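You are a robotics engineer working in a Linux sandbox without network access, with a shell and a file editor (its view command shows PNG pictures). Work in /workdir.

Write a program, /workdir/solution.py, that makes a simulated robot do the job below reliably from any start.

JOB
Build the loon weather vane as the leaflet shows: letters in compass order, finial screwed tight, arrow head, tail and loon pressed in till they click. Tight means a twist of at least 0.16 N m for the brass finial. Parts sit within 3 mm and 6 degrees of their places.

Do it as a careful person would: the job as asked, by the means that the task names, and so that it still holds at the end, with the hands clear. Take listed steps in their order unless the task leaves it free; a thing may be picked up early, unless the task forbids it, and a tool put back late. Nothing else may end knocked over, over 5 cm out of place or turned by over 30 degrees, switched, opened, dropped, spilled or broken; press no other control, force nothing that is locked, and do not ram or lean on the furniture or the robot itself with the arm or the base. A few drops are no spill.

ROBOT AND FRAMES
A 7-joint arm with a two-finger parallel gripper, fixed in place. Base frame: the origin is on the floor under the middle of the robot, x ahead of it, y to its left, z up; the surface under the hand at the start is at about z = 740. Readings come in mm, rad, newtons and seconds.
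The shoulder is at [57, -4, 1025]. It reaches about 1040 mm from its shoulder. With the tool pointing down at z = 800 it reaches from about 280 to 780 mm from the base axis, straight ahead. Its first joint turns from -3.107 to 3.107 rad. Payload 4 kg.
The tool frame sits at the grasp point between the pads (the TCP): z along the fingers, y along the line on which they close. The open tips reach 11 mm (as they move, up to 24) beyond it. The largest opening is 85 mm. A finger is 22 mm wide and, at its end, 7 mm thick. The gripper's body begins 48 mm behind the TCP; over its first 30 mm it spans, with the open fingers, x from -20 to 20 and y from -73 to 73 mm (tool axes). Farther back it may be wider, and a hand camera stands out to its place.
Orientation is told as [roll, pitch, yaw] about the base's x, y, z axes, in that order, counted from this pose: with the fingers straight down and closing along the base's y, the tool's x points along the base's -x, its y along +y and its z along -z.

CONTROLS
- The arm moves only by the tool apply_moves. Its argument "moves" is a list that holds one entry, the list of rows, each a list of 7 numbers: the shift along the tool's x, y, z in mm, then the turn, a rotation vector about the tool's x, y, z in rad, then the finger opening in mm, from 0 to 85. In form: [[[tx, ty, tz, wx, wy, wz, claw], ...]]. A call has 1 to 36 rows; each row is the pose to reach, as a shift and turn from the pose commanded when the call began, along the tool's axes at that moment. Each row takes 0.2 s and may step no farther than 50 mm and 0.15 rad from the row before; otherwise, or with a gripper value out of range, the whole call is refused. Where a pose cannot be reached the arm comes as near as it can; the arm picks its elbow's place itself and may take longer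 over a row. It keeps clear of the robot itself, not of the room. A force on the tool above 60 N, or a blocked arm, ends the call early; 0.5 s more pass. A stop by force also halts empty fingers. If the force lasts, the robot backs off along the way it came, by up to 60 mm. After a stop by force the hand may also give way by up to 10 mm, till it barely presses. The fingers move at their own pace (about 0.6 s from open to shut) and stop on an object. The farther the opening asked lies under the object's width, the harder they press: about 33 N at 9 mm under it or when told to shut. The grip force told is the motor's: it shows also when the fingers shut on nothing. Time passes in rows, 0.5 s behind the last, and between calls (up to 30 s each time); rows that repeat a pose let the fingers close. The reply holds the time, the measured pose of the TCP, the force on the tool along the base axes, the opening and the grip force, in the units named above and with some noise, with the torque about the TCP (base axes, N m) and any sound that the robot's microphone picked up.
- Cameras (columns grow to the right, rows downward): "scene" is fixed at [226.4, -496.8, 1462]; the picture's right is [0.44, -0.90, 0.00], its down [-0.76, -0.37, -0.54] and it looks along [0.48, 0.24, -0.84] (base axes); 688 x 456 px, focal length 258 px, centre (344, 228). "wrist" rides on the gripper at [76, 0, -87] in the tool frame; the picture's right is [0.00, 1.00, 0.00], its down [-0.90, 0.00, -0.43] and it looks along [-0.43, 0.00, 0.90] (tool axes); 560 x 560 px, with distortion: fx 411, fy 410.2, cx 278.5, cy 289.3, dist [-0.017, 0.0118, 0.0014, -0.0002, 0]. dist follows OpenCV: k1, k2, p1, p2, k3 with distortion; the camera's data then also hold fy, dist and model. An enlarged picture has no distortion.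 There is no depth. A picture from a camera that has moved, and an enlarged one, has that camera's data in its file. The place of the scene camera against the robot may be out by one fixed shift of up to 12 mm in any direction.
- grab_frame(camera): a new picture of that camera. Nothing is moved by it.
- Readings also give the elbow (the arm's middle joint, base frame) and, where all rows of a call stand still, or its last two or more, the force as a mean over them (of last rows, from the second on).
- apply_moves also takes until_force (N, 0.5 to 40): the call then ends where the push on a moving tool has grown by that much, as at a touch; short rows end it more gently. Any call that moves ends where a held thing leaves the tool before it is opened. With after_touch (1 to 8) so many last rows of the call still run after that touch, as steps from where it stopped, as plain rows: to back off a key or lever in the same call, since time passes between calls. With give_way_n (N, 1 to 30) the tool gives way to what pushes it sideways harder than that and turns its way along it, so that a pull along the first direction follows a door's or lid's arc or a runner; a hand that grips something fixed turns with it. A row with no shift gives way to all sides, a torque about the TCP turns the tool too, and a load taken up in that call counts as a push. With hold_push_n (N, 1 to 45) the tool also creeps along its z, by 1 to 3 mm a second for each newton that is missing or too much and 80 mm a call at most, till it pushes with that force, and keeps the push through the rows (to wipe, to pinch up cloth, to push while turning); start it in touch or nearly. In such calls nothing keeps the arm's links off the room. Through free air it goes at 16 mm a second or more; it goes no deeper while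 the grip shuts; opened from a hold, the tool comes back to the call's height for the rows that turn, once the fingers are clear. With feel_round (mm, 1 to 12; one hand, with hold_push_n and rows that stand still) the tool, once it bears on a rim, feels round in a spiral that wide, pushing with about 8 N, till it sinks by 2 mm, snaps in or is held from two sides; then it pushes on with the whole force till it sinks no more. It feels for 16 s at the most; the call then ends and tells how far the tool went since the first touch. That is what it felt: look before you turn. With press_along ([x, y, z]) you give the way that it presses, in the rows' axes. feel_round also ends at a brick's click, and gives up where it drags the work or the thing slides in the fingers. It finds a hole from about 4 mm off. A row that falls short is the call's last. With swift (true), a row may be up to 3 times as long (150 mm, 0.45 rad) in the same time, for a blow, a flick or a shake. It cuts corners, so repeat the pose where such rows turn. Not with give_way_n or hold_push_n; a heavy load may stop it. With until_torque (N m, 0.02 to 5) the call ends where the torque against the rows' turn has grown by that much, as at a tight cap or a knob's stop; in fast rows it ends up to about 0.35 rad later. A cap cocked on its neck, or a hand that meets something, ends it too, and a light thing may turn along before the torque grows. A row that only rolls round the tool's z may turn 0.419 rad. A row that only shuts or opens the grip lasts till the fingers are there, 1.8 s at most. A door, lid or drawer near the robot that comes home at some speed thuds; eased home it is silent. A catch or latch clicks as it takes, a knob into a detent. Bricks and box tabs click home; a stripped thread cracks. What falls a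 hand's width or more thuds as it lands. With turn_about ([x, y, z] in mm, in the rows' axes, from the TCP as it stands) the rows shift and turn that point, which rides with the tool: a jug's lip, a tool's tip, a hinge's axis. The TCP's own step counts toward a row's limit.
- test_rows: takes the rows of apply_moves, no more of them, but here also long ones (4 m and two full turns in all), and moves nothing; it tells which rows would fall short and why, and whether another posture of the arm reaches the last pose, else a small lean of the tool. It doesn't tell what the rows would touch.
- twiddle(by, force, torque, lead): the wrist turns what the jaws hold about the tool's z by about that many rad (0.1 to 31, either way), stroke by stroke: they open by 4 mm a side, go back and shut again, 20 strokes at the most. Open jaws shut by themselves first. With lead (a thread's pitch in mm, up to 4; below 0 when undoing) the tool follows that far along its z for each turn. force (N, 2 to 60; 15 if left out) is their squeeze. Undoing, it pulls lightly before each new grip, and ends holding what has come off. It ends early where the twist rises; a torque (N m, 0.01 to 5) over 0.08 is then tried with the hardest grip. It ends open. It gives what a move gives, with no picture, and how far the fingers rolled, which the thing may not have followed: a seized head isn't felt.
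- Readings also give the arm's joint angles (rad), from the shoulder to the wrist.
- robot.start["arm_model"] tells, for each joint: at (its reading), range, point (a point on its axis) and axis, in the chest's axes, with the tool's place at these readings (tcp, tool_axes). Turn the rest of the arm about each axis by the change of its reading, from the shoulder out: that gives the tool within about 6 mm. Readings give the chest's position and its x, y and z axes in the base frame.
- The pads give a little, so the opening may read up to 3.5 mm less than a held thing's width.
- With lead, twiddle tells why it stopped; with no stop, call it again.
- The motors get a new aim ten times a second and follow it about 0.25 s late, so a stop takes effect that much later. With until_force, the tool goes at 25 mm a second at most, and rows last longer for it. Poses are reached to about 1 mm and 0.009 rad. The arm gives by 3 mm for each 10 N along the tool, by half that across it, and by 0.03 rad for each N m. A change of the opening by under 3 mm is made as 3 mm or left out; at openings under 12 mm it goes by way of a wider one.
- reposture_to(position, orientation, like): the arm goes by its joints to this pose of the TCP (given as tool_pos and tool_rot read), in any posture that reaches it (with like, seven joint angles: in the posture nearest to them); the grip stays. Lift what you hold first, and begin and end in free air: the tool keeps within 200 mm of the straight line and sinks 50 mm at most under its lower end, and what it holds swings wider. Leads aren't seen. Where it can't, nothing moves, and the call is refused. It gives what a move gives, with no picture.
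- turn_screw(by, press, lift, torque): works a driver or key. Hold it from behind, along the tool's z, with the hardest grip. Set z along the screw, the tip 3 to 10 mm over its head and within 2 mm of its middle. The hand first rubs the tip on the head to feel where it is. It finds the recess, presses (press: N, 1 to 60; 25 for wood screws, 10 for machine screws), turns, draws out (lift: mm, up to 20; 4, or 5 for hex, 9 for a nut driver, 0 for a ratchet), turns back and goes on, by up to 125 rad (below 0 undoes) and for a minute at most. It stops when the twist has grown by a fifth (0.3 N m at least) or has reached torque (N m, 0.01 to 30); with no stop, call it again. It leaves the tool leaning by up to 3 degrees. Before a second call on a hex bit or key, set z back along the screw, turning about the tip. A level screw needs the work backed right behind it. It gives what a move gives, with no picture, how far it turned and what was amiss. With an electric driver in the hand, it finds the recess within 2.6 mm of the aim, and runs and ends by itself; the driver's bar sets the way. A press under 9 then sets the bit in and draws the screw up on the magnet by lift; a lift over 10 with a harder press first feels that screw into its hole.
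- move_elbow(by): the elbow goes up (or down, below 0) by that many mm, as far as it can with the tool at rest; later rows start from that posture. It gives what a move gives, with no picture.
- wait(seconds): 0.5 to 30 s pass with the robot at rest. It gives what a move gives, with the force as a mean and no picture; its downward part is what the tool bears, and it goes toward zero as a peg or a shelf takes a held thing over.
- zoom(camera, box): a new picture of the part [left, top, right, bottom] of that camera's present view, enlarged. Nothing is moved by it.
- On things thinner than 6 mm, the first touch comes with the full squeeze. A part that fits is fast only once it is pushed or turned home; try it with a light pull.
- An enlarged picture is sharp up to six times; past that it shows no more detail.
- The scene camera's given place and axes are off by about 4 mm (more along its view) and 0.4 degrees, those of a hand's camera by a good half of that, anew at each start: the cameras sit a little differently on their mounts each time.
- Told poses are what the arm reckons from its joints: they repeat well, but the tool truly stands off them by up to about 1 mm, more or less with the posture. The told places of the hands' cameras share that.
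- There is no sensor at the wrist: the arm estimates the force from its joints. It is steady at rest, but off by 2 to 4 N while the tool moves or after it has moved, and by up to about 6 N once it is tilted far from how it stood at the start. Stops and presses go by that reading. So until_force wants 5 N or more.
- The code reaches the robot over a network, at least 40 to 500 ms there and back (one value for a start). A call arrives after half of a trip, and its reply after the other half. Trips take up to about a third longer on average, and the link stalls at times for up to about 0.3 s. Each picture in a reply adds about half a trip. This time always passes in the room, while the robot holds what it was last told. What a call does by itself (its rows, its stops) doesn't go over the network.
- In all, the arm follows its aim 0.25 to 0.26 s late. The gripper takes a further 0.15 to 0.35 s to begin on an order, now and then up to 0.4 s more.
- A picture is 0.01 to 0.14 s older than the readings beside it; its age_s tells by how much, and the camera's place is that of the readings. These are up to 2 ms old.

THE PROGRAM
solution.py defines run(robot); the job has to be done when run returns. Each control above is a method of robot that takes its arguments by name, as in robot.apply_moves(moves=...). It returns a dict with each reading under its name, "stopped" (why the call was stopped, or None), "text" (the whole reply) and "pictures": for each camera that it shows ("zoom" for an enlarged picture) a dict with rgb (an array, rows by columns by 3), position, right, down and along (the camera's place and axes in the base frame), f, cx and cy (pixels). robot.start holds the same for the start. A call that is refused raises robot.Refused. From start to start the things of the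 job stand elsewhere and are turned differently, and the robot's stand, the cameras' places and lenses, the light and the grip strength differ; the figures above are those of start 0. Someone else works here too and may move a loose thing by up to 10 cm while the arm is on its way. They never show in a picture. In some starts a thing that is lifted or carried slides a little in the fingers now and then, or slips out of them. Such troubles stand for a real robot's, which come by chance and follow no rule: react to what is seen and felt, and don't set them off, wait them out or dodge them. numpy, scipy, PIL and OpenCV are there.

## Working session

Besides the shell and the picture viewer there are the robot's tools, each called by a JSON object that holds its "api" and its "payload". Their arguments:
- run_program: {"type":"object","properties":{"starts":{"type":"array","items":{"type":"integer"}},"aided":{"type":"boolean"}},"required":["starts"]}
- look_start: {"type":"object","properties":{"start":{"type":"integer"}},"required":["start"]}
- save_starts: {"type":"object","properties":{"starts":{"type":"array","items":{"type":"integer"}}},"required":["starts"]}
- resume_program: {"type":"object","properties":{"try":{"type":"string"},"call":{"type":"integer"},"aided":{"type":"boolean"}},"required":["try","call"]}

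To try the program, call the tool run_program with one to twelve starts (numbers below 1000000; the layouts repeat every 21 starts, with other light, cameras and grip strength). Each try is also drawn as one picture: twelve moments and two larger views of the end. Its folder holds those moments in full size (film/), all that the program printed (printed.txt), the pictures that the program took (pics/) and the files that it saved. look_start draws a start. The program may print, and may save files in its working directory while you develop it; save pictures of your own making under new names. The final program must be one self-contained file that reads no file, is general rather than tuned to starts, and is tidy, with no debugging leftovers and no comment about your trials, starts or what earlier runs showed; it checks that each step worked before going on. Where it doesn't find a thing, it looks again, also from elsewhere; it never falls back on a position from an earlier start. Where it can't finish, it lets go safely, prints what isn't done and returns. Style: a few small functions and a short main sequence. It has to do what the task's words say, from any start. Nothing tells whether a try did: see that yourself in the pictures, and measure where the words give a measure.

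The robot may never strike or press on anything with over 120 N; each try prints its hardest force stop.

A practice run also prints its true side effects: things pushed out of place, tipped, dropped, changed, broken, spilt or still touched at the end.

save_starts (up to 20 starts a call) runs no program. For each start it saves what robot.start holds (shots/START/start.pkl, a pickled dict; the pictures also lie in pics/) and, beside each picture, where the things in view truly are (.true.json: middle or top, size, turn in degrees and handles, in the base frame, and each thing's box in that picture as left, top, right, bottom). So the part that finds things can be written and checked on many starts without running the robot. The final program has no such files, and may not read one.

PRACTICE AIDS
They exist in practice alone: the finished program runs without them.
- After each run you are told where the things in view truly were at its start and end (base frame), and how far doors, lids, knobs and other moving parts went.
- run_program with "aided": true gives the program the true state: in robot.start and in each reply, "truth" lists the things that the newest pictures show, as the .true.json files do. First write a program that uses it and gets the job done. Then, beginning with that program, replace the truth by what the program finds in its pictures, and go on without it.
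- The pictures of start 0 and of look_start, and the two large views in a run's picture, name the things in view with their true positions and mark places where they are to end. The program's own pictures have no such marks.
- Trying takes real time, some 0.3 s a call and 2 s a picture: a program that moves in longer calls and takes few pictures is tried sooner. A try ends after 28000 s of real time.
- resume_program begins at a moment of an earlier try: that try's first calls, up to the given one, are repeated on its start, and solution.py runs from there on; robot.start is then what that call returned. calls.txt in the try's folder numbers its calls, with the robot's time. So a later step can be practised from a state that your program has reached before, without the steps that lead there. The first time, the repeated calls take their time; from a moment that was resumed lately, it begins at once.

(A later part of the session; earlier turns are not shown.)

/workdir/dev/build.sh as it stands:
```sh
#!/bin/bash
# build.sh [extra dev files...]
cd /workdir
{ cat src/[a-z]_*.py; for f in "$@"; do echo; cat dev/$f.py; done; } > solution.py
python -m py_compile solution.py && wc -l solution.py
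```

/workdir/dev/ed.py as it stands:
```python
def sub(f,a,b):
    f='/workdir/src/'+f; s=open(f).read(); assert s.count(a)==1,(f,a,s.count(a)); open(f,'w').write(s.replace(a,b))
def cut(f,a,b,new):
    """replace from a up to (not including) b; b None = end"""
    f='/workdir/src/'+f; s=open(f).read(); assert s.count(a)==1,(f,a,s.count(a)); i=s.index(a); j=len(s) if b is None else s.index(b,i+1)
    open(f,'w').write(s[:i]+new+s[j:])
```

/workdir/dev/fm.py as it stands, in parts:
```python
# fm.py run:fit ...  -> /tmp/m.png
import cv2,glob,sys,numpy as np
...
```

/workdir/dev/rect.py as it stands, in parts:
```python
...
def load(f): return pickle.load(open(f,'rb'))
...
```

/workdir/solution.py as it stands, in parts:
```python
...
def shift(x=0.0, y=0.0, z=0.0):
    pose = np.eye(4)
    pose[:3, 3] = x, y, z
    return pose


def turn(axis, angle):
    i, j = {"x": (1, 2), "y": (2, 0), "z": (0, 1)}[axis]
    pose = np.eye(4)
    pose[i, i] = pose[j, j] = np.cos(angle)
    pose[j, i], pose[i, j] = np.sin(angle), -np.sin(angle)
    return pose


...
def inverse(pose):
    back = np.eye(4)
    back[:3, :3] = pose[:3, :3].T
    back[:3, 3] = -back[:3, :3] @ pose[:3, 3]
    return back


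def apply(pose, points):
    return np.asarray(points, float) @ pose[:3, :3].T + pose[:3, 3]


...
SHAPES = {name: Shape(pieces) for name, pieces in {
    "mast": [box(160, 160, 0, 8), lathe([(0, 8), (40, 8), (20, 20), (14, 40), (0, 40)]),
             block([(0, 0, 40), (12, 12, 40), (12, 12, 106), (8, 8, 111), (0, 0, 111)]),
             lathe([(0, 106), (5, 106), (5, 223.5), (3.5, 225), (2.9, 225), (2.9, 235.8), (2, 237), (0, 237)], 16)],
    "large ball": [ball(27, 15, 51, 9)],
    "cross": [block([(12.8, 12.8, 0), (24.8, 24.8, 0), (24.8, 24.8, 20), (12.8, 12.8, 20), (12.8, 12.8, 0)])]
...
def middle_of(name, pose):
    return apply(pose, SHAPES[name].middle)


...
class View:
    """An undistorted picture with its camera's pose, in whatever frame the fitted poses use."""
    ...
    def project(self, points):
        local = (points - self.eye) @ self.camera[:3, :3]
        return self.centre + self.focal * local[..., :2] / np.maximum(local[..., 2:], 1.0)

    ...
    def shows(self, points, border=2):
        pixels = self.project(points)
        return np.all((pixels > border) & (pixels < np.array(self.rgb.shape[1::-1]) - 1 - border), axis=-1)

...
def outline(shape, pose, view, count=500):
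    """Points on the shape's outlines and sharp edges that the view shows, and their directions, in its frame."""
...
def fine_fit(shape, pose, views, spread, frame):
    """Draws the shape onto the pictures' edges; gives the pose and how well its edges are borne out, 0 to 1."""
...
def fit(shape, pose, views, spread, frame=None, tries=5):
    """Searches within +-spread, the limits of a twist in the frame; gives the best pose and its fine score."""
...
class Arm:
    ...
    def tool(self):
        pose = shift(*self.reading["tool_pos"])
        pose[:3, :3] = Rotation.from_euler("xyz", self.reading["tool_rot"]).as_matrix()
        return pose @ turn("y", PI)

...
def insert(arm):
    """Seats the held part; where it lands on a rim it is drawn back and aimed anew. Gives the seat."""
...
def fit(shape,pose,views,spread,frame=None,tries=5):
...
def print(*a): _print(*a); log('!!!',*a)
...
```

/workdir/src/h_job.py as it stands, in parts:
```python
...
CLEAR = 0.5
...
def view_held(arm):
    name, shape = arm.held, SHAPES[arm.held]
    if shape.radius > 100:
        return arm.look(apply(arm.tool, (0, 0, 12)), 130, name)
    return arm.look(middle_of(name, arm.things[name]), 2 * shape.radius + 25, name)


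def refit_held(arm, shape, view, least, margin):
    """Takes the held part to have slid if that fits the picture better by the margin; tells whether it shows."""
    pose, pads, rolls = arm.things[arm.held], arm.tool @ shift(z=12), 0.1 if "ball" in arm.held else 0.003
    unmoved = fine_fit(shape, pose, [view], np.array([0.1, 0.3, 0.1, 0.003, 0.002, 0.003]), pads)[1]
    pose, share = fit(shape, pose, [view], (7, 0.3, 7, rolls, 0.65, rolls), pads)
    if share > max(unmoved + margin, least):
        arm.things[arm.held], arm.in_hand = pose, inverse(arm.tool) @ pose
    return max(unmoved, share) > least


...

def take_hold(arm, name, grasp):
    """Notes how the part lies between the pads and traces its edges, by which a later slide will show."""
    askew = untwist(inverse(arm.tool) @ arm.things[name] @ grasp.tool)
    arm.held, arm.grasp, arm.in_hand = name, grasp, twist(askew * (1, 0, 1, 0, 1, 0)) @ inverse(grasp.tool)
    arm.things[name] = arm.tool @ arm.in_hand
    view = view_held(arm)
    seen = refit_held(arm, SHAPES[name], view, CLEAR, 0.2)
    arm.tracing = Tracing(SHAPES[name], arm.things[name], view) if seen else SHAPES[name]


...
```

```bash
cd /workdir/dev && python - <<'E'
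from ed import *
cut('h_job.py','def refit_held(','def take_hold(','''def refit_held(arm, shape, view, least, margin, slide=9):
    """Takes the held part to have slid if that fits the picture better by the margin; tells whether it shows.

    The picture hardly tells a shift along the line of sight, so slides other than up or down are tried last.
    """
    pose, rolls = arm.things[arm.held], 0.1 if "ball" in arm.held else 0.003
    pads = arm.tool @ shift(z=12) @ turn("y", np.arctan2(-arm.tool[2, 0], -arm.tool[2, 2]))
    best = fine_fit(shape, pose, [view], np.array([0.1, 0.3, 0.1, 0.003, 0.002, 0.003]), pads)[1]
    for spread, gain in (((0.3, 0.3, slide, rolls, slide / 23, rolls), margin), ((7, 0.3, 7, rolls, 0.65, rolls), 0.25)):
        moved, share = fit(shape, pose, [view], spread, pads) if best + gain < 1 else (pose, 0)
        if share > max(best + gain, least):
            arm.things[arm.held], arm.in_hand, best = moved, inverse(arm.tool) @ moved, share
    return best > least


def measure_held(arm):
    """Finds how the part lies between the pads now; tells whether it shows."""
    view = view_held(arm)
    return refit_held(arm, arm.tracing, view, 0.6, 0.06) or refit_held(arm, SHAPES[arm.held], view, CLEAR, 0.12)


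''')
sub('h_job.py','refit_held(arm, SHAPES[name], view, CLEAR, 0.2)','refit_held(arm, SHAPES[name], view, CLEAR, 0.15, 1.5)')
E
cd .. && dev/build.sh && cd dev && cat > y4.py <<'E'
import sys,pickle,glob,copy; sys.path.insert(0,'/workdir')
from solution import *
np.set_printoptions(precision=1,suppress=True,linewidth=190)
class A: pass
k,K=int(sys.argv[1]),int(sys.argv[2]); N=0; E0=[];E1=[]
for run in sorted(glob.glob('/workdir/runs/02[2-4]_*'))[k::K]:
    last=None
    for f in sorted(glob.glob(run+'/f[0-9]*.pkl')):
        d=pickle.load(open(f,'rb'))
        if d['spread'][4]!=.65 or not d['truth'] or d['name'] not in SHAPES: continue
        n=d['name']; v=d['views'][0]; V=View(cv2.imdecode(v[0],1),*v[1:4]); V.screens,V.focus,V.depth=v[4].astype(float),v[5],v[6]
        a=A(); a.tool=d['frame']@shift(z=-12); a.held=n; a.things={n:d['pose']}; a.in_hand=None
        sh=SHAPES[n]
        if d['edges'] is not None: sh=copy.copy(sh); sh.edges=d['edges']; sh.triangles=np.empty((0,3,3))
        hold=d['edges'] is None and last!=n; last=n
        seen=refit_held(a,sh,V,*((.6,.06) if d['edges'] is not None else (.5,.15,1.5) if hold else (.5,.12)))
        t=np.array(d['truth']['centre']); e=[np.linalg.norm(middle_of(n,p)-t) for p in (d['pose'],a.things[n],d['result'])]; N+=1; E1.append(e[1]); E0.append(e[2])
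        if (e[1]>2.2 and (a.in_hand is not None or e[0]>3)) or (e[0]>3 and e[1]<2.2) or not seen: print(f[14:-4],'HOLD' if hold else '','' if seen else 'UNSEEN','before/new/free',np.array(e),flush=True)
print(N,np.mean(E1),np.mean(E0))
E
export OMP_NUM_THREADS=1 OPENBLAS_NUM_THREADS=1; (timeout 570 python y4.py 0 2 > /tmp/pa.txt 2>&1 & timeout 570 python y4.py 1 2 > /tmp/pb.txt 2>&1; wait); cat /tmp/pa.txt /tmp/pb.txt | cut -c1-100
```

```text
1821 solution.py
022_start10/f107_N   before/new/free [4.  0.7 1. ]
023_start0/f085_E HOLD UNSEEN before/new/free [0.6 0.6 1.8]
023_start0/f145_finial HOLD  before/new/free [3.1 3.1 3.3]
023_start0/f146_finial   before/new/free [3.3 3.3 3. ]
023_start10/f128_shaft   before/new/free [3.8 0.6 0.2]
023_start10/f150_shaft   before/new/free [3.6 0.7 0.6]
023_start19/f374_N   before/new/free [4.9 4.9 1.9]
023_start19/f375_N   before/new/free [1.3 2.2 2.3]
024_start19/f123_shaft HOLD  before/new/free [1.  2.2 2.9]
024_start19/f141_finial HOLD  before/new/free [1.6 2.6 3.1]
024_start19/f191_tail   before/new/free [1.3 2.7 2.8]
024_start19/f203_tail   before/new/free [1.4 2.3 2.4]
024_start4/f158_head   before/new/free [7.7 7.7 6.8]
024_start4/f160_head   before/new/free [8.4 8.4 8. ]
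024_start4/f162_head   before/new/free [8.4 8.4 6.7]
024_start4/f163_head   before/new/free [8.2 8.2 4.9]
024_start4/f164_head   before/new/free [8.2 7.9 7. ]
024_start4/f166_head   before/new/free [6.9 6.9 7.4]
024_start4/f168_head   before/new/free [6.9 6.9 7.7]
024_start4/f169_head   before/new/free [7.6 7.6 6. ]
024_start4/f170_head   before/new/free [7.5 7.5 8. ]
024_start4/f172_head   before/new/free [6.7 6.7 7.3]
024_start4/f174_head   before/new/free [6.6 6.6 7.6]
024_start4/f175_head   before/new/free [7.4 7.4 5.1]
024_start4/f176_head   before/new/free [7.2 7.2 6.9]
024_start4/f178_head   before/new/free [7.5 7.5 7.9]
024_start4/f180_head   before/new/free [6.7 6.7 7.1]
024_start4/f181_head   before/new/free [6.9 6.9 7.8]
024_start4/f182_head   before/new/free [7.4 7.4 7.1]
024_start4/f184_head   before/new/free [7.2 7.2 7.4]
024_start4/f186_head   before/new/free [7.7 7.7 8.3]
024_start4/f187_head   before/new/free [7.6 7.6 7.8]
024_start6/f128_ring   before/new/free [2.2 2.8 0.4]
024_start6/f147_finial   before/new/free [9.9 1.3 1. ]
486 1.1805638082260193 1.3642776036301107
022_start1/f095_N   before/new/free [6.  1.1 1.1]
022_start1/f101_smallball   before/new/free [3.  2.9 1.7]
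022_start1/f137_finial   before/new/free [1.9 3.2 1.9]
022_start9/f074_S   before/new/free [7.3 1.  1.1]
022_start9/f082_E HOLD UNSEEN before/new/free [0.6 0.6 1.4]
022_start9/f136_finial HOLD  before/new/free [3.  3.  2.3]
022_start9/f137_finial   before/new/free [2.5 3.1 2.2]
022_start9/f142_finial   before/new/free [4.2 0.4 0.3]
023_start1/f068_W   before/new/free [3.3 0.5 0.5]
023_start1/f185_finial HOLD  before/new/free [3.  3.  1.6]
023_start1/f186_finial   before/new/free [3.4 3.4 2.9]
023_start1/f187_finial   before/new/free [3.3 3.3 2.8]
023_start3/f066_W   before/new/free [3.  3.  1.9]
023_start3/f194_sleeve   before/new/free [3.4 3.4 3.4]
023_start3/f244_head   before/new/free [4.1 4.1 4.5]
023_start3/f247_tail HOLD  before/new/free [0.8 2.4 3.7]
024_start10/f082_E HOLD  before/new/free [0.7 6.9 6.9]
024_start10/f083_E   before/new/free [6.6 6.6 9.9]
024_start10/f084_E   before/new/free [6.2 5.7 9.2]
024_start5/f508_S  UNSEEN before/new/free [2.4 2.4 8.5]
024_start5/f509_S   before/new/free [8.4 6.2 7.3]
024_start5/f510_S   before/new/free [7.  7.  5.5]
024_start5/f551_S   before/new/free [4.  4.  0.8]
024_start5/f553_S   before/new/free [3.2 3.2 1. ]
024_start5/f554_S   before/new/free [3.8 3.8 0.9]
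024_start5/f555_S   before/new/free [3.4 3.4 0.6]
024_start5/f556_S   before/new/free [3.8 3.8 1.8]
024_start5/f558_S   before/new/free [3.8 3.8 1.7]
024_start5/f559_S   before/new/free [4.1 4.1 3.6]
024_start5/f560_S   before/new/free [3.7 3.7 0.5]
024_start5/f561_S   before/new/free [4.6 4.6 1.4]
024_start5/f563_S   before/new/free [3.9 3.9 3.5]
024_start5/f564_S   before/new/free [3.9 3.9 1.2]
024_start5/f620_shaft   before/new/free [3.9 1.3 0.4]
774 0.9343011083209626 1.0936226788010228
```

```bash
cd /workdir/dev && cat > y5.py <<'E'
# y5.py run:fit ... draws the model at the pose BEFORE the fit, fine-fitted
import sys,pickle,glob; sys.path.insert(0,'/workdir')
from solution import *
T=[]
for a in sys.argv[1:]:
    r,n=a.split(':'); d=pickle.load(open(glob.glob(f'/workdir/runs/{r}/f{int(n):03d}_*.pkl')[0],'rb')); v=d['views'][0]; V=View(cv2.imdecode(v[0],1),*v[1:4]); V.screens,V.focus,V.depth=v[4].astype(float),v[5],v[6]
    sh=SHAPES[d['name']]; P,q=fine_fit(sh,d['pose'],[V],np.array([0.1,0.3,0.1,0.003,0.002,0.003]),d['frame']) if d['spread'][4]==.65 else (d['result'],0)
    im=np.ascontiguousarray((255*(V.rgb/255.)**(1/1.3)).astype(np.uint8)); p,_=outline(sh,P,V,300)
    for u in V.project(apply(P,p)): cv2.circle(im,tuple(np.round(u*8).astype(int)),7,(0,255,0),-1,cv2.LINE_AA,3)
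    cv2.putText(im,f'{a} {q:.2f}',(4,14),0,.5,(255,0,0),1); T.append(im[:,100:460,::-1] if d['spread'][4]==.65 else im[...,::-1])
cv2.imwrite('/tmp/m.png',np.concatenate(T,1))
E
grep -E "fit0(3[0-9]|4[0-9]) E q=0.[6-9]" ../runs/024_start10/log.txt | head -3 | cut -c1-60; python y5.py 024_start10:82 023_start0:85 022_start9:82
```

```text
  fit036 E q=0.63 d=[-1.1  -0.33  0.  ] w=[ 0.    0.   -1.25
```

View /tmp/m.png

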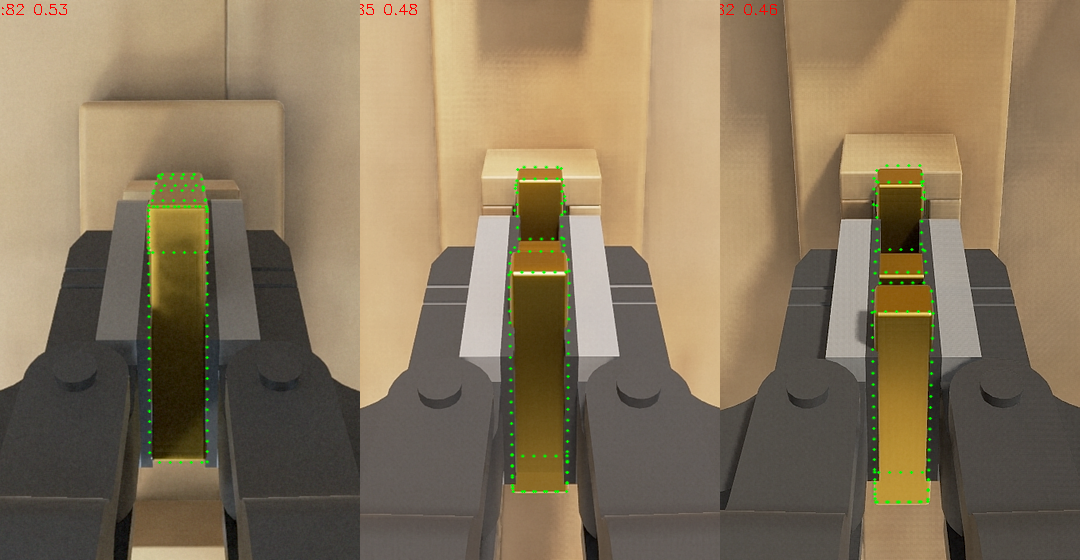

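```bash
cd /workdir; wc -l src/*.py; cat src/a_head.py src/b_shapes.py src/c_vision.py
```

```text
   87 src/a_head.py
  153 src/b_shapes.py
  192 src/c_vision.py
  102 src/d_hand.py
  317 src/e_plan.py
  161 src/f_arm.py
  353 src/g_find.py
  172 src/h_job.py
  284 src/i_main.py
 1821 total
"""Builds the loon weather vane as its leaflet shows.

Lengths are in mm, angles in rad, poses are 4x4 matrices in the robot's base frame.
"""
import functools
import itertools
from dataclasses import dataclass

import cv2
import numpy as np
from scipy import fft
from scipy.spatial import ConvexHull, cKDTree
from scipy.spatial.transform import Rotation

PI = np.pi
UP = np.array([0.0, 0.0, 1.0])
TABLE_TOP, TABLE_SIZE = 740.0, (715.0, 1240.0)


class Setback(Exception):
    """A step did not go as planned."""


# ---------------------------------------------------------------- poses

def shift(x=0.0, y=0.0, z=0.0):
    pose = np.eye(4)
    pose[:3, 3] = x, y, z
    return pose


def turn(axis, angle):
    i, j = {"x": (1, 2), "y": (2, 0), "z": (0, 1)}[axis]
    pose = np.eye(4)
    pose[i, i] = pose[j, j] = np.cos(angle)
    pose[j, i], pose[i, j] = np.sin(angle), -np.sin(angle)
    return pose


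def twist(vector):
    """The pose that has this shift and rotation vector."""
    pose = shift(*vector[:3])
    pose[:3, :3] = Rotation.from_rotvec(vector[3:]).as_matrix()
    return pose


def untwist(pose):
    return np.r_[pose[:3, 3], Rotation.from_matrix(pose[:3, :3]).as_rotvec()]


def inverse(pose):
    back = np.eye(4)
    back[:3, :3] = pose[:3, :3].T
    back[:3, 3] = -back[:3, :3] @ pose[:3, 3]
    return back


def apply(pose, points):
    return np.asarray(points, float) @ pose[:3, :3].T + pose[:3, 3]


def unit(vectors):
    return vectors / (np.linalg.norm(vectors, axis=-1, keepdims=True) + 1e-12)


def grid_on(pose, half_x, half_y, cell):
    """Points in rows along the pose's x and columns along its y."""
    xs, ys = np.meshgrid(*[np.arange(-half, half + cell / 2, cell) for half in (half_x, half_y)], indexing="ij")
    return apply(pose, np.stack([xs, ys, 0 * xs], -1))


def wrap(angle, period=2 * PI):
    return (angle + period / 2) % period - period / 2


def yaw_of(pose):
    return np.arctan2(pose[1, 0], pose[0, 0])


def upright(pose):
    return pose[2, 2] > 0.99


def angle_between(a, b):
    return np.linalg.norm(untwist(inverse(a) @ b)[3:])


# ---------------------------------------------------------------- shapes
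# A piece is a stack of rings, each with the same number of corners.

def lathe(profile, sides=32):
    """A round piece about z from its (radius, z) profile."""
    angles = np.arange(sides) * 2 * PI / sides
    return np.array([[(r * np.cos(a), r * np.sin(a), z) for a in angles] for r, z in profile])


def block(profile, x=0.0):
    """A rectangular piece from its (length, width, z) profile."""
    corners = (1, 1), (-1, 1), (-1, -1), (1, -1)
    return np.array([[(x + i * l / 2, j * w / 2, z) for i, j in corners] for l, w, z in profile])


def box(length, width, low, high, x=0.0):
    return block([(0, 0, low), (length, width, low), (length, width, high), (0, 0, high)], x)


def socket(length, width, wall, floor, high, x=0.0):
    outer = length + 2 * wall, width + 2 * wall
    return block([(0, 0, 0), (*outer, 0), (*outer, high), (length, width, high), (length, width, floor),
                  (0, 0, floor)], x)


def plate(outline, thickness):
    """A flat piece from its convex (x, z) outline."""
    outline = np.array(outline, float)
    middle = np.tile(outline.mean(0), (len(outline), 1))
    layers = (middle, -1), (outline, -1), (outline, 1), (middle, 1)
    return np.array([np.insert(ring, 1, side * thickness / 2, axis=1) for ring, side in layers])


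def stroke(x0, z0, x1, z1, width=6.0):
    a, b = np.array([x0, z0], float), np.array([x1, z1], float)
    across = unit(b - a)[::-1] * [-width / 2, width / 2]
    return plate([a - across, b - across, b + across, a + across], 7.6)


def tab(thickness):
    return block([(0, 0, -14), (9.6, thickness - 2.4, -14), (12, thickness, -12.8), (12, thickness, 0), (0, 0, 0)])


def bored(outside, bore):
    """A round piece with a chamfered bore from its outer profile."""
    high = outside[-1][1]
    return lathe([(bore + 1, 0), *outside, (bore + 1, high), (bore, high - 1), (bore, 1), (bore + 1, 0)])


def ball(radius, collar, high, bore):
    angles = np.linspace(-1, 1, 13) * np.arccos(collar / radius)
    belly = [(radius * np.cos(a), high / 2 + radius * np.sin(a)) for a in angles]
    return bored([(collar, 0), *belly, (collar, high)], bore)


def letter(*strokes):
    return [tab(8), box(22, 9, 0, 7)] + [stroke(*s) for s in strokes]


class Shape:
    """The triangles, edges and surface points of a set of pieces."""

    def __init__(self, pieces):
        self.pieces = pieces
        triangles, edges = [], []
        for rings in pieces:
            beside = np.roll(rings, -1, axis=1)
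            a, b, c, d = rings[:-1], beside[:-1], beside[1:], rings[1:]
            areas = np.cross(c - a, d - b)
            normals = unit(areas) * np.sign(np.sum(areas * (a + b + c + d)))
            triangles += [np.stack(corners, -2).reshape(-1, 3, 3) for corners in ((a, b, c), (a, c, d))]
            edges += [np.stack([a, b, normals, np.roll(normals, 1, 0)], -2).reshape(-1, 4, 3),
                      np.stack([a, d, normals, np.roll(normals, 1, 1)], -2).reshape(-1, 4, 3)]
        triangles, edges = np.concatenate(triangles), np.concatenate(edges)
        sides = triangles[:, 1:] - triangles[:, :1]
        self.triangles = triangles[np.linalg.norm(np.cross(sides[:, 0], sides[:, 1]), axis=1) > 1e-6]
        self.edges = edges[np.linalg.norm(edges[:, 1] - edges[:, 0], axis=1) > 1e-6]
        self.corners = np.unique(self.triangles.reshape(-1, 3), axis=0)
        self.middle = (self.corners.min(0) + self.corners.max(0)) / 2
        self.radius = np.linalg.norm(self.corners - self.middle, axis=1).max()
        self.points = self._surface()

    def _surface(self):
        spacing, points = max(4.0, self.radius / 20), []
        for triangle in self.triangles:
            count = int(np.linalg.norm(triangle - np.roll(triangle, 1, 0), axis=1).max() / spacing) + 1
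            i, j = np.triu_indices(count + 1)
            points.append(np.c_[i, j - i, count - j] @ triangle / count)
        points = np.concatenate(points)
        return points[np.unique(np.round(points / spacing), axis=0, return_index=True)[1]]


CROSS_REACH = 98.0
ORNAMENT_PLACES = {"tail": -135.0, "loon": 75.0, "head": 135.0}
CROSS_ARM = [box(76, 9.25, 4.25, 16, x=50.3), socket(12.8, 8.8, 3.5, 3, 20, x=CROSS_REACH)]
SHAPES = {name: Shape(pieces) for name, pieces in {
    "mast": [box(160, 160, 0, 8), lathe([(0, 8), (40, 8), (20, 20), (14, 40), (0, 40)]),
             block([(0, 0, 40), (12, 12, 40), (12, 12, 106), (8, 8, 111), (0, 0, 111)]),
             lathe([(0, 106), (5, 106), (5, 223.5), (3.5, 225), (2.9, 225), (2.9, 235.8), (2, 237), (0, 237)], 16)],
    "large ball": [ball(27, 15, 51, 9)],
    "cross": [block([(12.8, 12.8, 0), (24.8, 24.8, 0), (24.8, 24.8, 20), (12.8, 12.8, 20), (12.8, 12.8, 0)])]
    + [apply(turn("z", k * PI / 2), piece) for k in range(4) for piece in CROSS_ARM],
    "N": letter((-14, 7, -14, 47), (14, 7, 14, 47), (-14, 45, 14, 9)),
    "E": letter((-14, 7, -14, 47), (-17, 10, 17, 10), (-17, 27, 11, 27), (-17, 44, 17, 44)),
    "S": letter((-17, 10, 14, 10), (14, 9, 14, 28), (-14, 27, 14, 27), (-14, 26, -14, 45), (-14, 44, 17, 44)),
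    "W": letter((-20, 47, -10.5, 7), (-10.5, 7, 0, 37), (0, 37, 10.5, 7), (10.5, 7, 20, 47)),
    "small ball": [ball(19, 12, 35, 5.5)],
    "sleeve": [bored([(9.6, 0), (10, 0.4), (10, 40.6), (9.6, 41)], 5.5)],
    "shaft": [bored([(12, 0), (12, 28)], 5.5), box(114, 8, 5, 15, x=-68.5), box(54, 8, 5, 15, x=38.5),
              box(41, 8, 5, 15, x=105)] + [socket(12.6, 6.6, 3.5, 3, 20, x) for x in ORNAMENT_PLACES.values()],
    "ring": [bored([(10.6, 0), (11, 0.4), (11, 8.6), (10.6, 9)], 5.5)],
    "finial": [lathe([(0, 13), (3, 13), (3, 0.8), (3.8, 0), (8.5, 0), (9, 0.5), (9, 12), (9.5, 12), (13.7, 15.5),
                      (13.7, 27), (5.5, 34), (1, 46), (0, 46)], 24)],
    "tail": [tab(6), box(18, 10, 0, 8), box(5, 7.5, 1, 8.25, x=-11.5),
             plate([(-12, -10), (-12, 5.75), (-28.5, 15), (-66, 15), (-53, -10)], 7.4),
             plate([(-12, -10), (-12, -25.75), (-28.5, -35), (-66, -35), (-53, -10)], 7.4)],
    "loon": [tab(6), box(18, 10, 0, 8),
             plate([(-46, 13), (-36, 8), (22, 8), (28, 14), (24, 22), (4, 28), (-18, 27), (-36, 20)], 12),
             plate([(13, 22), (26, 20), (24, 38), (13, 38)], 10),
             plate([(11, 38), (26, 36), (33, 41), (28, 49), (19, 51), (12, 47)], 11),
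             plate([(30, 38), (48, 42), (30, 45)], 5)],
    "head": [tab(6), box(18, 9.8, 0, 8), box(3, 7.5, 1, 9, x=10.5), plate([(11.5, -30), (54.5, -8), (11.5, 14)], 7.8)],
    "leaflet": [apply(shift(0, -95, 1) @ turn("x", -0.47), box(420, 2, 0, 297)), box(420, 193, 0, 2)],
    "letter stand": [box(70, 44, -24, -14), box(24, 20, -14, 0)],
    "ornament stand": [box(100, 44, -46, -36), box(21, 15, -36, 0)],
}.items()}
STACK = {"large ball": 40, "cross": 91, "small ball": 111, "sleeve": 146, "shaft": 187, "ring": 215, "finial": 225}
MAST_TOP, TAB_LENGTH, SOCKET_TOP = 237.0, 14.0, 20.0
ORDER = ("large ball", "cross", *"WSEN", "small ball", "sleeve", "shaft", "ring", "finial", "head", "tail", "loon")
STANDS = {**dict.fromkeys("NESW", "letter stand"), **dict.fromkeys(ORNAMENT_PLACES, "ornament stand")}
HOSTS = {**dict.fromkeys(STACK, "mast"), **dict.fromkeys("NESW", "cross"), **dict.fromkeys(ORNAMENT_PLACES, "shaft")}
ROUND = ("large ball", "small ball", "sleeve", "ring", "finial")
TURNS = {"mast": 4, "cross": 4, **dict.fromkeys(ROUND, 24)}


def middle_of(name, pose):
    return apply(pose, SHAPES[name].middle)


def stand_height(name):
    return -SHAPES[STANDS[name]].corners[:, 2].min()


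def in_stand(name, pose):
    return name in STANDS and upright(pose) and abs(pose[2, 3] - TABLE_TOP - stand_height(name)) < 7


def turned_alike(name, pose):
    """The poses in which the part looks the same."""
    count = TURNS.get(name, 1)
    return [pose @ turn("z", 2 * PI * k / count) for k in range(count)]


# ---------------------------------------------------------------- fitting shapes to pictures

class View:
    """An undistorted picture with its camera's pose, in whatever frame the fitted poses use."""

    def __init__(self, rgb, camera, focal, centre):
        self.rgb, self.camera, self.focal, self.centre = rgb, camera, focal, np.array(centre)
        self.eye = camera[:3, 3]
        self.screens, self.focus, self.depth = np.empty((0, 3, 3)), self.eye, np.inf

    def tone(self):
        return cv2.GaussianBlur(np.log(self.rgb.astype(np.float32) + 20), (0, 0), 1.0)

    def project(self, points):
        local = (points - self.eye) @ self.camera[:3, :3]
        return self.centre + self.focal * local[..., :2] / np.maximum(local[..., 2:], 1.0)

    def scale(self, points):
        """Pixels per mm at these points."""
        return self.focal / np.maximum((points - self.eye) @ self.camera[:3, 2], 1.0)

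    def shows(self, points, border=2):
        pixels = self.project(points)
        return np.all((pixels > border) & (pixels < np.array(self.rgb.shape[1::-1]) - 1 - border), axis=-1)

    def on_level(self, pixels, z):
        rays = np.concatenate([(pixels - self.centre) / self.focal, np.ones_like(pixels[..., :1])], -1)
        rays = rays @ self.camera[:3, :3].T
        return self.eye + rays * (z - self.eye[2]) / rays[..., 2:]


def sample(image, pixels):
    pixels = pixels.astype(np.float32)
    return cv2.remap(image, pixels[..., 0], pixels[..., 1], cv2.INTER_LINEAR, borderMode=cv2.BORDER_REPLICATE)


def hidden(view, points, triangles):
    """Which points lie behind one of the triangles."""
    pixels, spots = view.project(triangles), view.project(points)
    corners = triangles[np.all((pixels.max(1) > spots.min(0)) & (pixels.min(1) < spots.max(0)), axis=1)] - view.eye
    corners = corners[np.abs(np.linalg.det(corners)) > 1e-3]
    rays = points - view.eye
    rays = rays - 0.6 * unit(rays)
    weights = (np.linalg.inv(corners.transpose(0, 2, 1)).reshape(-1, 3) @ rays.T).reshape(-1, 3, len(points))
    return ((weights.min(1) > 1e-7) & (weights.sum(1) > 1)).any(0)


def outline(shape, pose, view, count=500):
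    """Points on the shape's outlines and sharp edges that the view shows, and their directions, in its frame."""
    a, b, left, right = shape.edges.transpose(1, 0, 2)
    sight = apply(inverse(pose), view.eye) - a
    front = np.sum(left * sight, 1) > 0, np.sum(right * sight, 1) > 0
    keep = (front[0] != front[1]) | (front[0] & (np.sum(left * right, 1) < 0.8))
    a, b = a[keep], b[keep]
    lengths = np.linalg.norm(view.project(apply(pose, b)) - view.project(apply(pose, a)), axis=1)
    ends = np.cumsum(lengths)
    along = (np.arange(6 * count) + 0.5) * ends[-1] / (6 * count)
    index = np.searchsorted(ends, along)
    points = b[index] - (b - a)[index] * ((ends[index] - along) / lengths[index])[:, None]
    placed = apply(pose, points)
    shown = np.flatnonzero(view.shows(placed, 6) & (np.linalg.norm(placed - view.focus, axis=1) < view.depth))
    shown = shown[::len(shown) // count + 1]
    if len(shown):
        screens = np.concatenate([apply(pose, shape.triangles), view.screens])
        shown = shown[~hidden(view, placed[shown], screens)]
    return points[shown], unit(b - a)[index[shown]]


def across_edges(view, pose, points, directions):
    """The pixels of edge points and the picture's directions across the edges."""
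    pixels = view.project(apply(pose, points))
    along = unit(view.project(apply(pose, points + 0.1 * directions)) - pixels)
    return pixels, along[:, ::-1] * [1, -1]


def contrast(view, pixels, normals, reach):
    """The change of colour across each edge, for each whole pixel from -reach to reach."""
    steps = np.arange(-reach - 1, reach + 2)[None, :, None] * normals[:, None]
    sideways = (normals[:, ::-1] * [1, -1])[:, None]
    tone = sum(sample(view.tone, pixels[:, None] + steps + k * sideways) for k in (-1.5, 0, 1.5)) / 3
    return np.linalg.norm(tone[:, 2:] - tone[:, :-2], axis=-1)


def nearest_edges(view, pixels, normals, reach):
    """How far off the nearest clear edge lies for each point, in pixels, and how clear it is."""
    size = int(np.ceil(reach)) + 1
    change = contrast(view, pixels, normals, size)
    before, here, after = change[:, :-2], change[:, 1:-1], change[:, 2:]
    offsets = np.arange(1 - size, size) + (after - before) / (2 * np.maximum(2 * here - before - after, 1e-6))
    peaks = (here >= before) & (here > after)
    clarity = np.where(peaks, here / (here + 0.12) * np.exp(-(np.clip(offsets, -99, 99) / reach) ** 2), 0)
    best = np.arange(len(pixels)), clarity.argmax(1)
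    return np.where(peaks, offsets, 0)[best], np.where(peaks & (here > 0.035), here / (here + 0.12), 0)[best]


class Tracing:
    """A shape's edges just where one picture shows them; those that run across the picture count most."""

    def __init__(self, shape, pose, view):
        points, directions = outline(shape, pose, view)
        pixels, normals = across_edges(view, pose, points, directions)
        scales, camera = view.scale(apply(pose, points)), inverse(pose) @ view.camera
        offsets, clarity = nearest_edges(view, pixels, normals, 0.7 * scales.mean())
        points = points + (normals * (offsets / scales)[:, None]) @ camera[:3, :2].T
        lengths = 0.1 * directions * (0.25 + np.abs(normals[:, 1:])) * (clarity[:, None] > 0.3)
        sights = unit(camera[:3, 3] - points)
        self.edges = np.stack([points - lengths, points + lengths, sights, -sights], 1)
        self.triangles, self.middle, self.radius = np.empty((0, 3, 3)), shape.middle, shape.radius


def nudged(pose, frame, vector):
    """The pose shifted and turned by a twist that is given in this frame."""
    return frame @ twist(vector) @ inverse(frame) @ pose


def edge_motion(view, points, normals, frame):
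    """How each edge moves across itself in the picture for the six parts of a twist in the frame."""
    axes = frame[:3, :3].T
    steps = [*axes, *(np.cross(axis, points - frame[:3, 3]) for axis in axes)]
    pixels = view.project(points)
    return np.stack([np.sum((view.project(points + 1e-4 * step) - pixels) * normals, 1) for step in steps], 1) / 1e-4


def rough_fit(shape, pose, views, spread, frame):
    """The few poses within +-spread at which most edges find an edge in the pictures, each with its votes."""
    edges = [(view, *outline(shape, pose, view, 300)) for view in views]
    edges = [(view, *across_edges(view, pose, points, directions), apply(pose, points))
             for view, points, directions in edges if len(points) > 4]
    if not edges:
        return [(0.0, pose)]
    lever = np.linalg.norm(np.concatenate([points for *_, points in edges]) - frame[:3, 3], axis=1).max()
    levers, grain = np.array([1, 1, 1, lever, lever, lever]), 0.35
    while np.prod(2 * np.round(spread * levers / grain) + 1) > 12000:
        grain *= 1.1
    counts = np.round(spread * levers / grain)
    grid = np.array(list(itertools.product(*[np.arange(-n, n + 1) * grain / l for n, l in zip(counts, levers)])))
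    votes = []
    for view, pixels, normals, points in edges:
        moves = edge_motion(view, points, normals, frame).astype(np.float32) @ grid.T.astype(np.float32)
        reach = int(np.abs(moves).max()) + 2
        change = contrast(view, pixels, normals, reach)
        width = 2 * int(0.5 * grain * view.scale(frame[:3, 3])) + 3
        clarity = cv2.dilate(change ** 2 / (change ** 2 + 0.01), np.ones((1, width)))
        votes.append(np.take_along_axis(clarity, (moves + reach + 0.5).astype(int), 1))
    votes = np.concatenate(votes).mean(0) * (1 - 0.02 * np.sum((grid / np.maximum(spread, 1e-9)) ** 2, 1))
    peaks = []
    while len(peaks) < 5 and votes.max() > 0:
        best = grid[votes.argmax()]
        peaks.append((votes.max(), nudged(pose, frame, best)))
        votes[np.abs((grid - best) * levers).max(1) < max(1.5 * grain, 1.0)] = 0
    return peaks or [(0.0, pose)]


def fine_fit(shape, pose, views, spread, frame):
    """Draws the shape onto the pictures' edges; gives the pose and how well its edges are borne out, 0 to 1."""
    stiffness = np.diag(1 / np.maximum(spread, 1e-6) ** 2)
    total, found = np.zeros(6), [np.zeros(1)]
    for reach in (1.2, 0.8, 0.5, 0.35):
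        edges = [(view, *outline(shape, pose, view)) for view in views]
        for _ in range(2):
            normal, pull, found = stiffness.copy(), -stiffness @ total, [np.zeros(1)]
            for view, points, directions in edges:
                if len(points) < 5:
                    continue
                scale = view.scale(apply(pose, points.mean(0)))
                width = max(reach * scale, 1.5)
                pixels, normals = across_edges(view, pose, points, directions)
                offsets, clarity = nearest_edges(view, pixels, normals, width)
                motion = edge_motion(view, apply(pose, points), normals, frame)
                weights = clarity / (1 + (2 * offsets / width) ** 2) ** 2 / scale ** 2 * 300 / max(len(points), 100)
                normal += motion.T @ (motion * weights[:, None])
                pull += motion.T @ (weights * offsets)
                found.append(np.minimum(clarity / 0.6, 1) * np.exp(-(offsets / width) ** 2))
            step = np.linalg.solve(normal, pull)
            pose, total = nudged(pose, frame, step), total + step
    return pose, np.concatenate(found).mean()


def fit(shape, pose, views, spread, frame=None, tries=5):
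    """Searches within +-spread, the limits of a twist in the frame; gives the best pose and its fine score."""
    frame = shift(*apply(pose, shape.middle)) if frame is None else frame
    spread, step = np.array(spread, float), 0.26 if shape.radius < 100 else 0.13
    near = np.r_[spread[:3], np.minimum(spread[3:], step / 2)]
    search = near * (near * [1, 1, 1, *[min(shape.radius, 60)] * 3] > 1)
    counts = np.ceil(np.round((spread - near)[3:] / step, 3))
    peaks = [(votes * (1 - 0.1 * min(np.linalg.norm(start), 0.7)), peak)
             for start in itertools.product(*[np.arange(-count, count + 1) * step for count in counts])
             for votes, peak in rough_fit(shape, nudged(pose, frame, (0, 0, 0, *start)), views, search, frame)]
    peaks.sort(key=lambda peak: -peak[0])
    fits = [fine_fit(shape, peak, views, near, frame) for votes, peak in peaks[:tries] if votes >= 0.8 * peaks[0][0]]
    return max(fits, key=lambda result: result[1])
```

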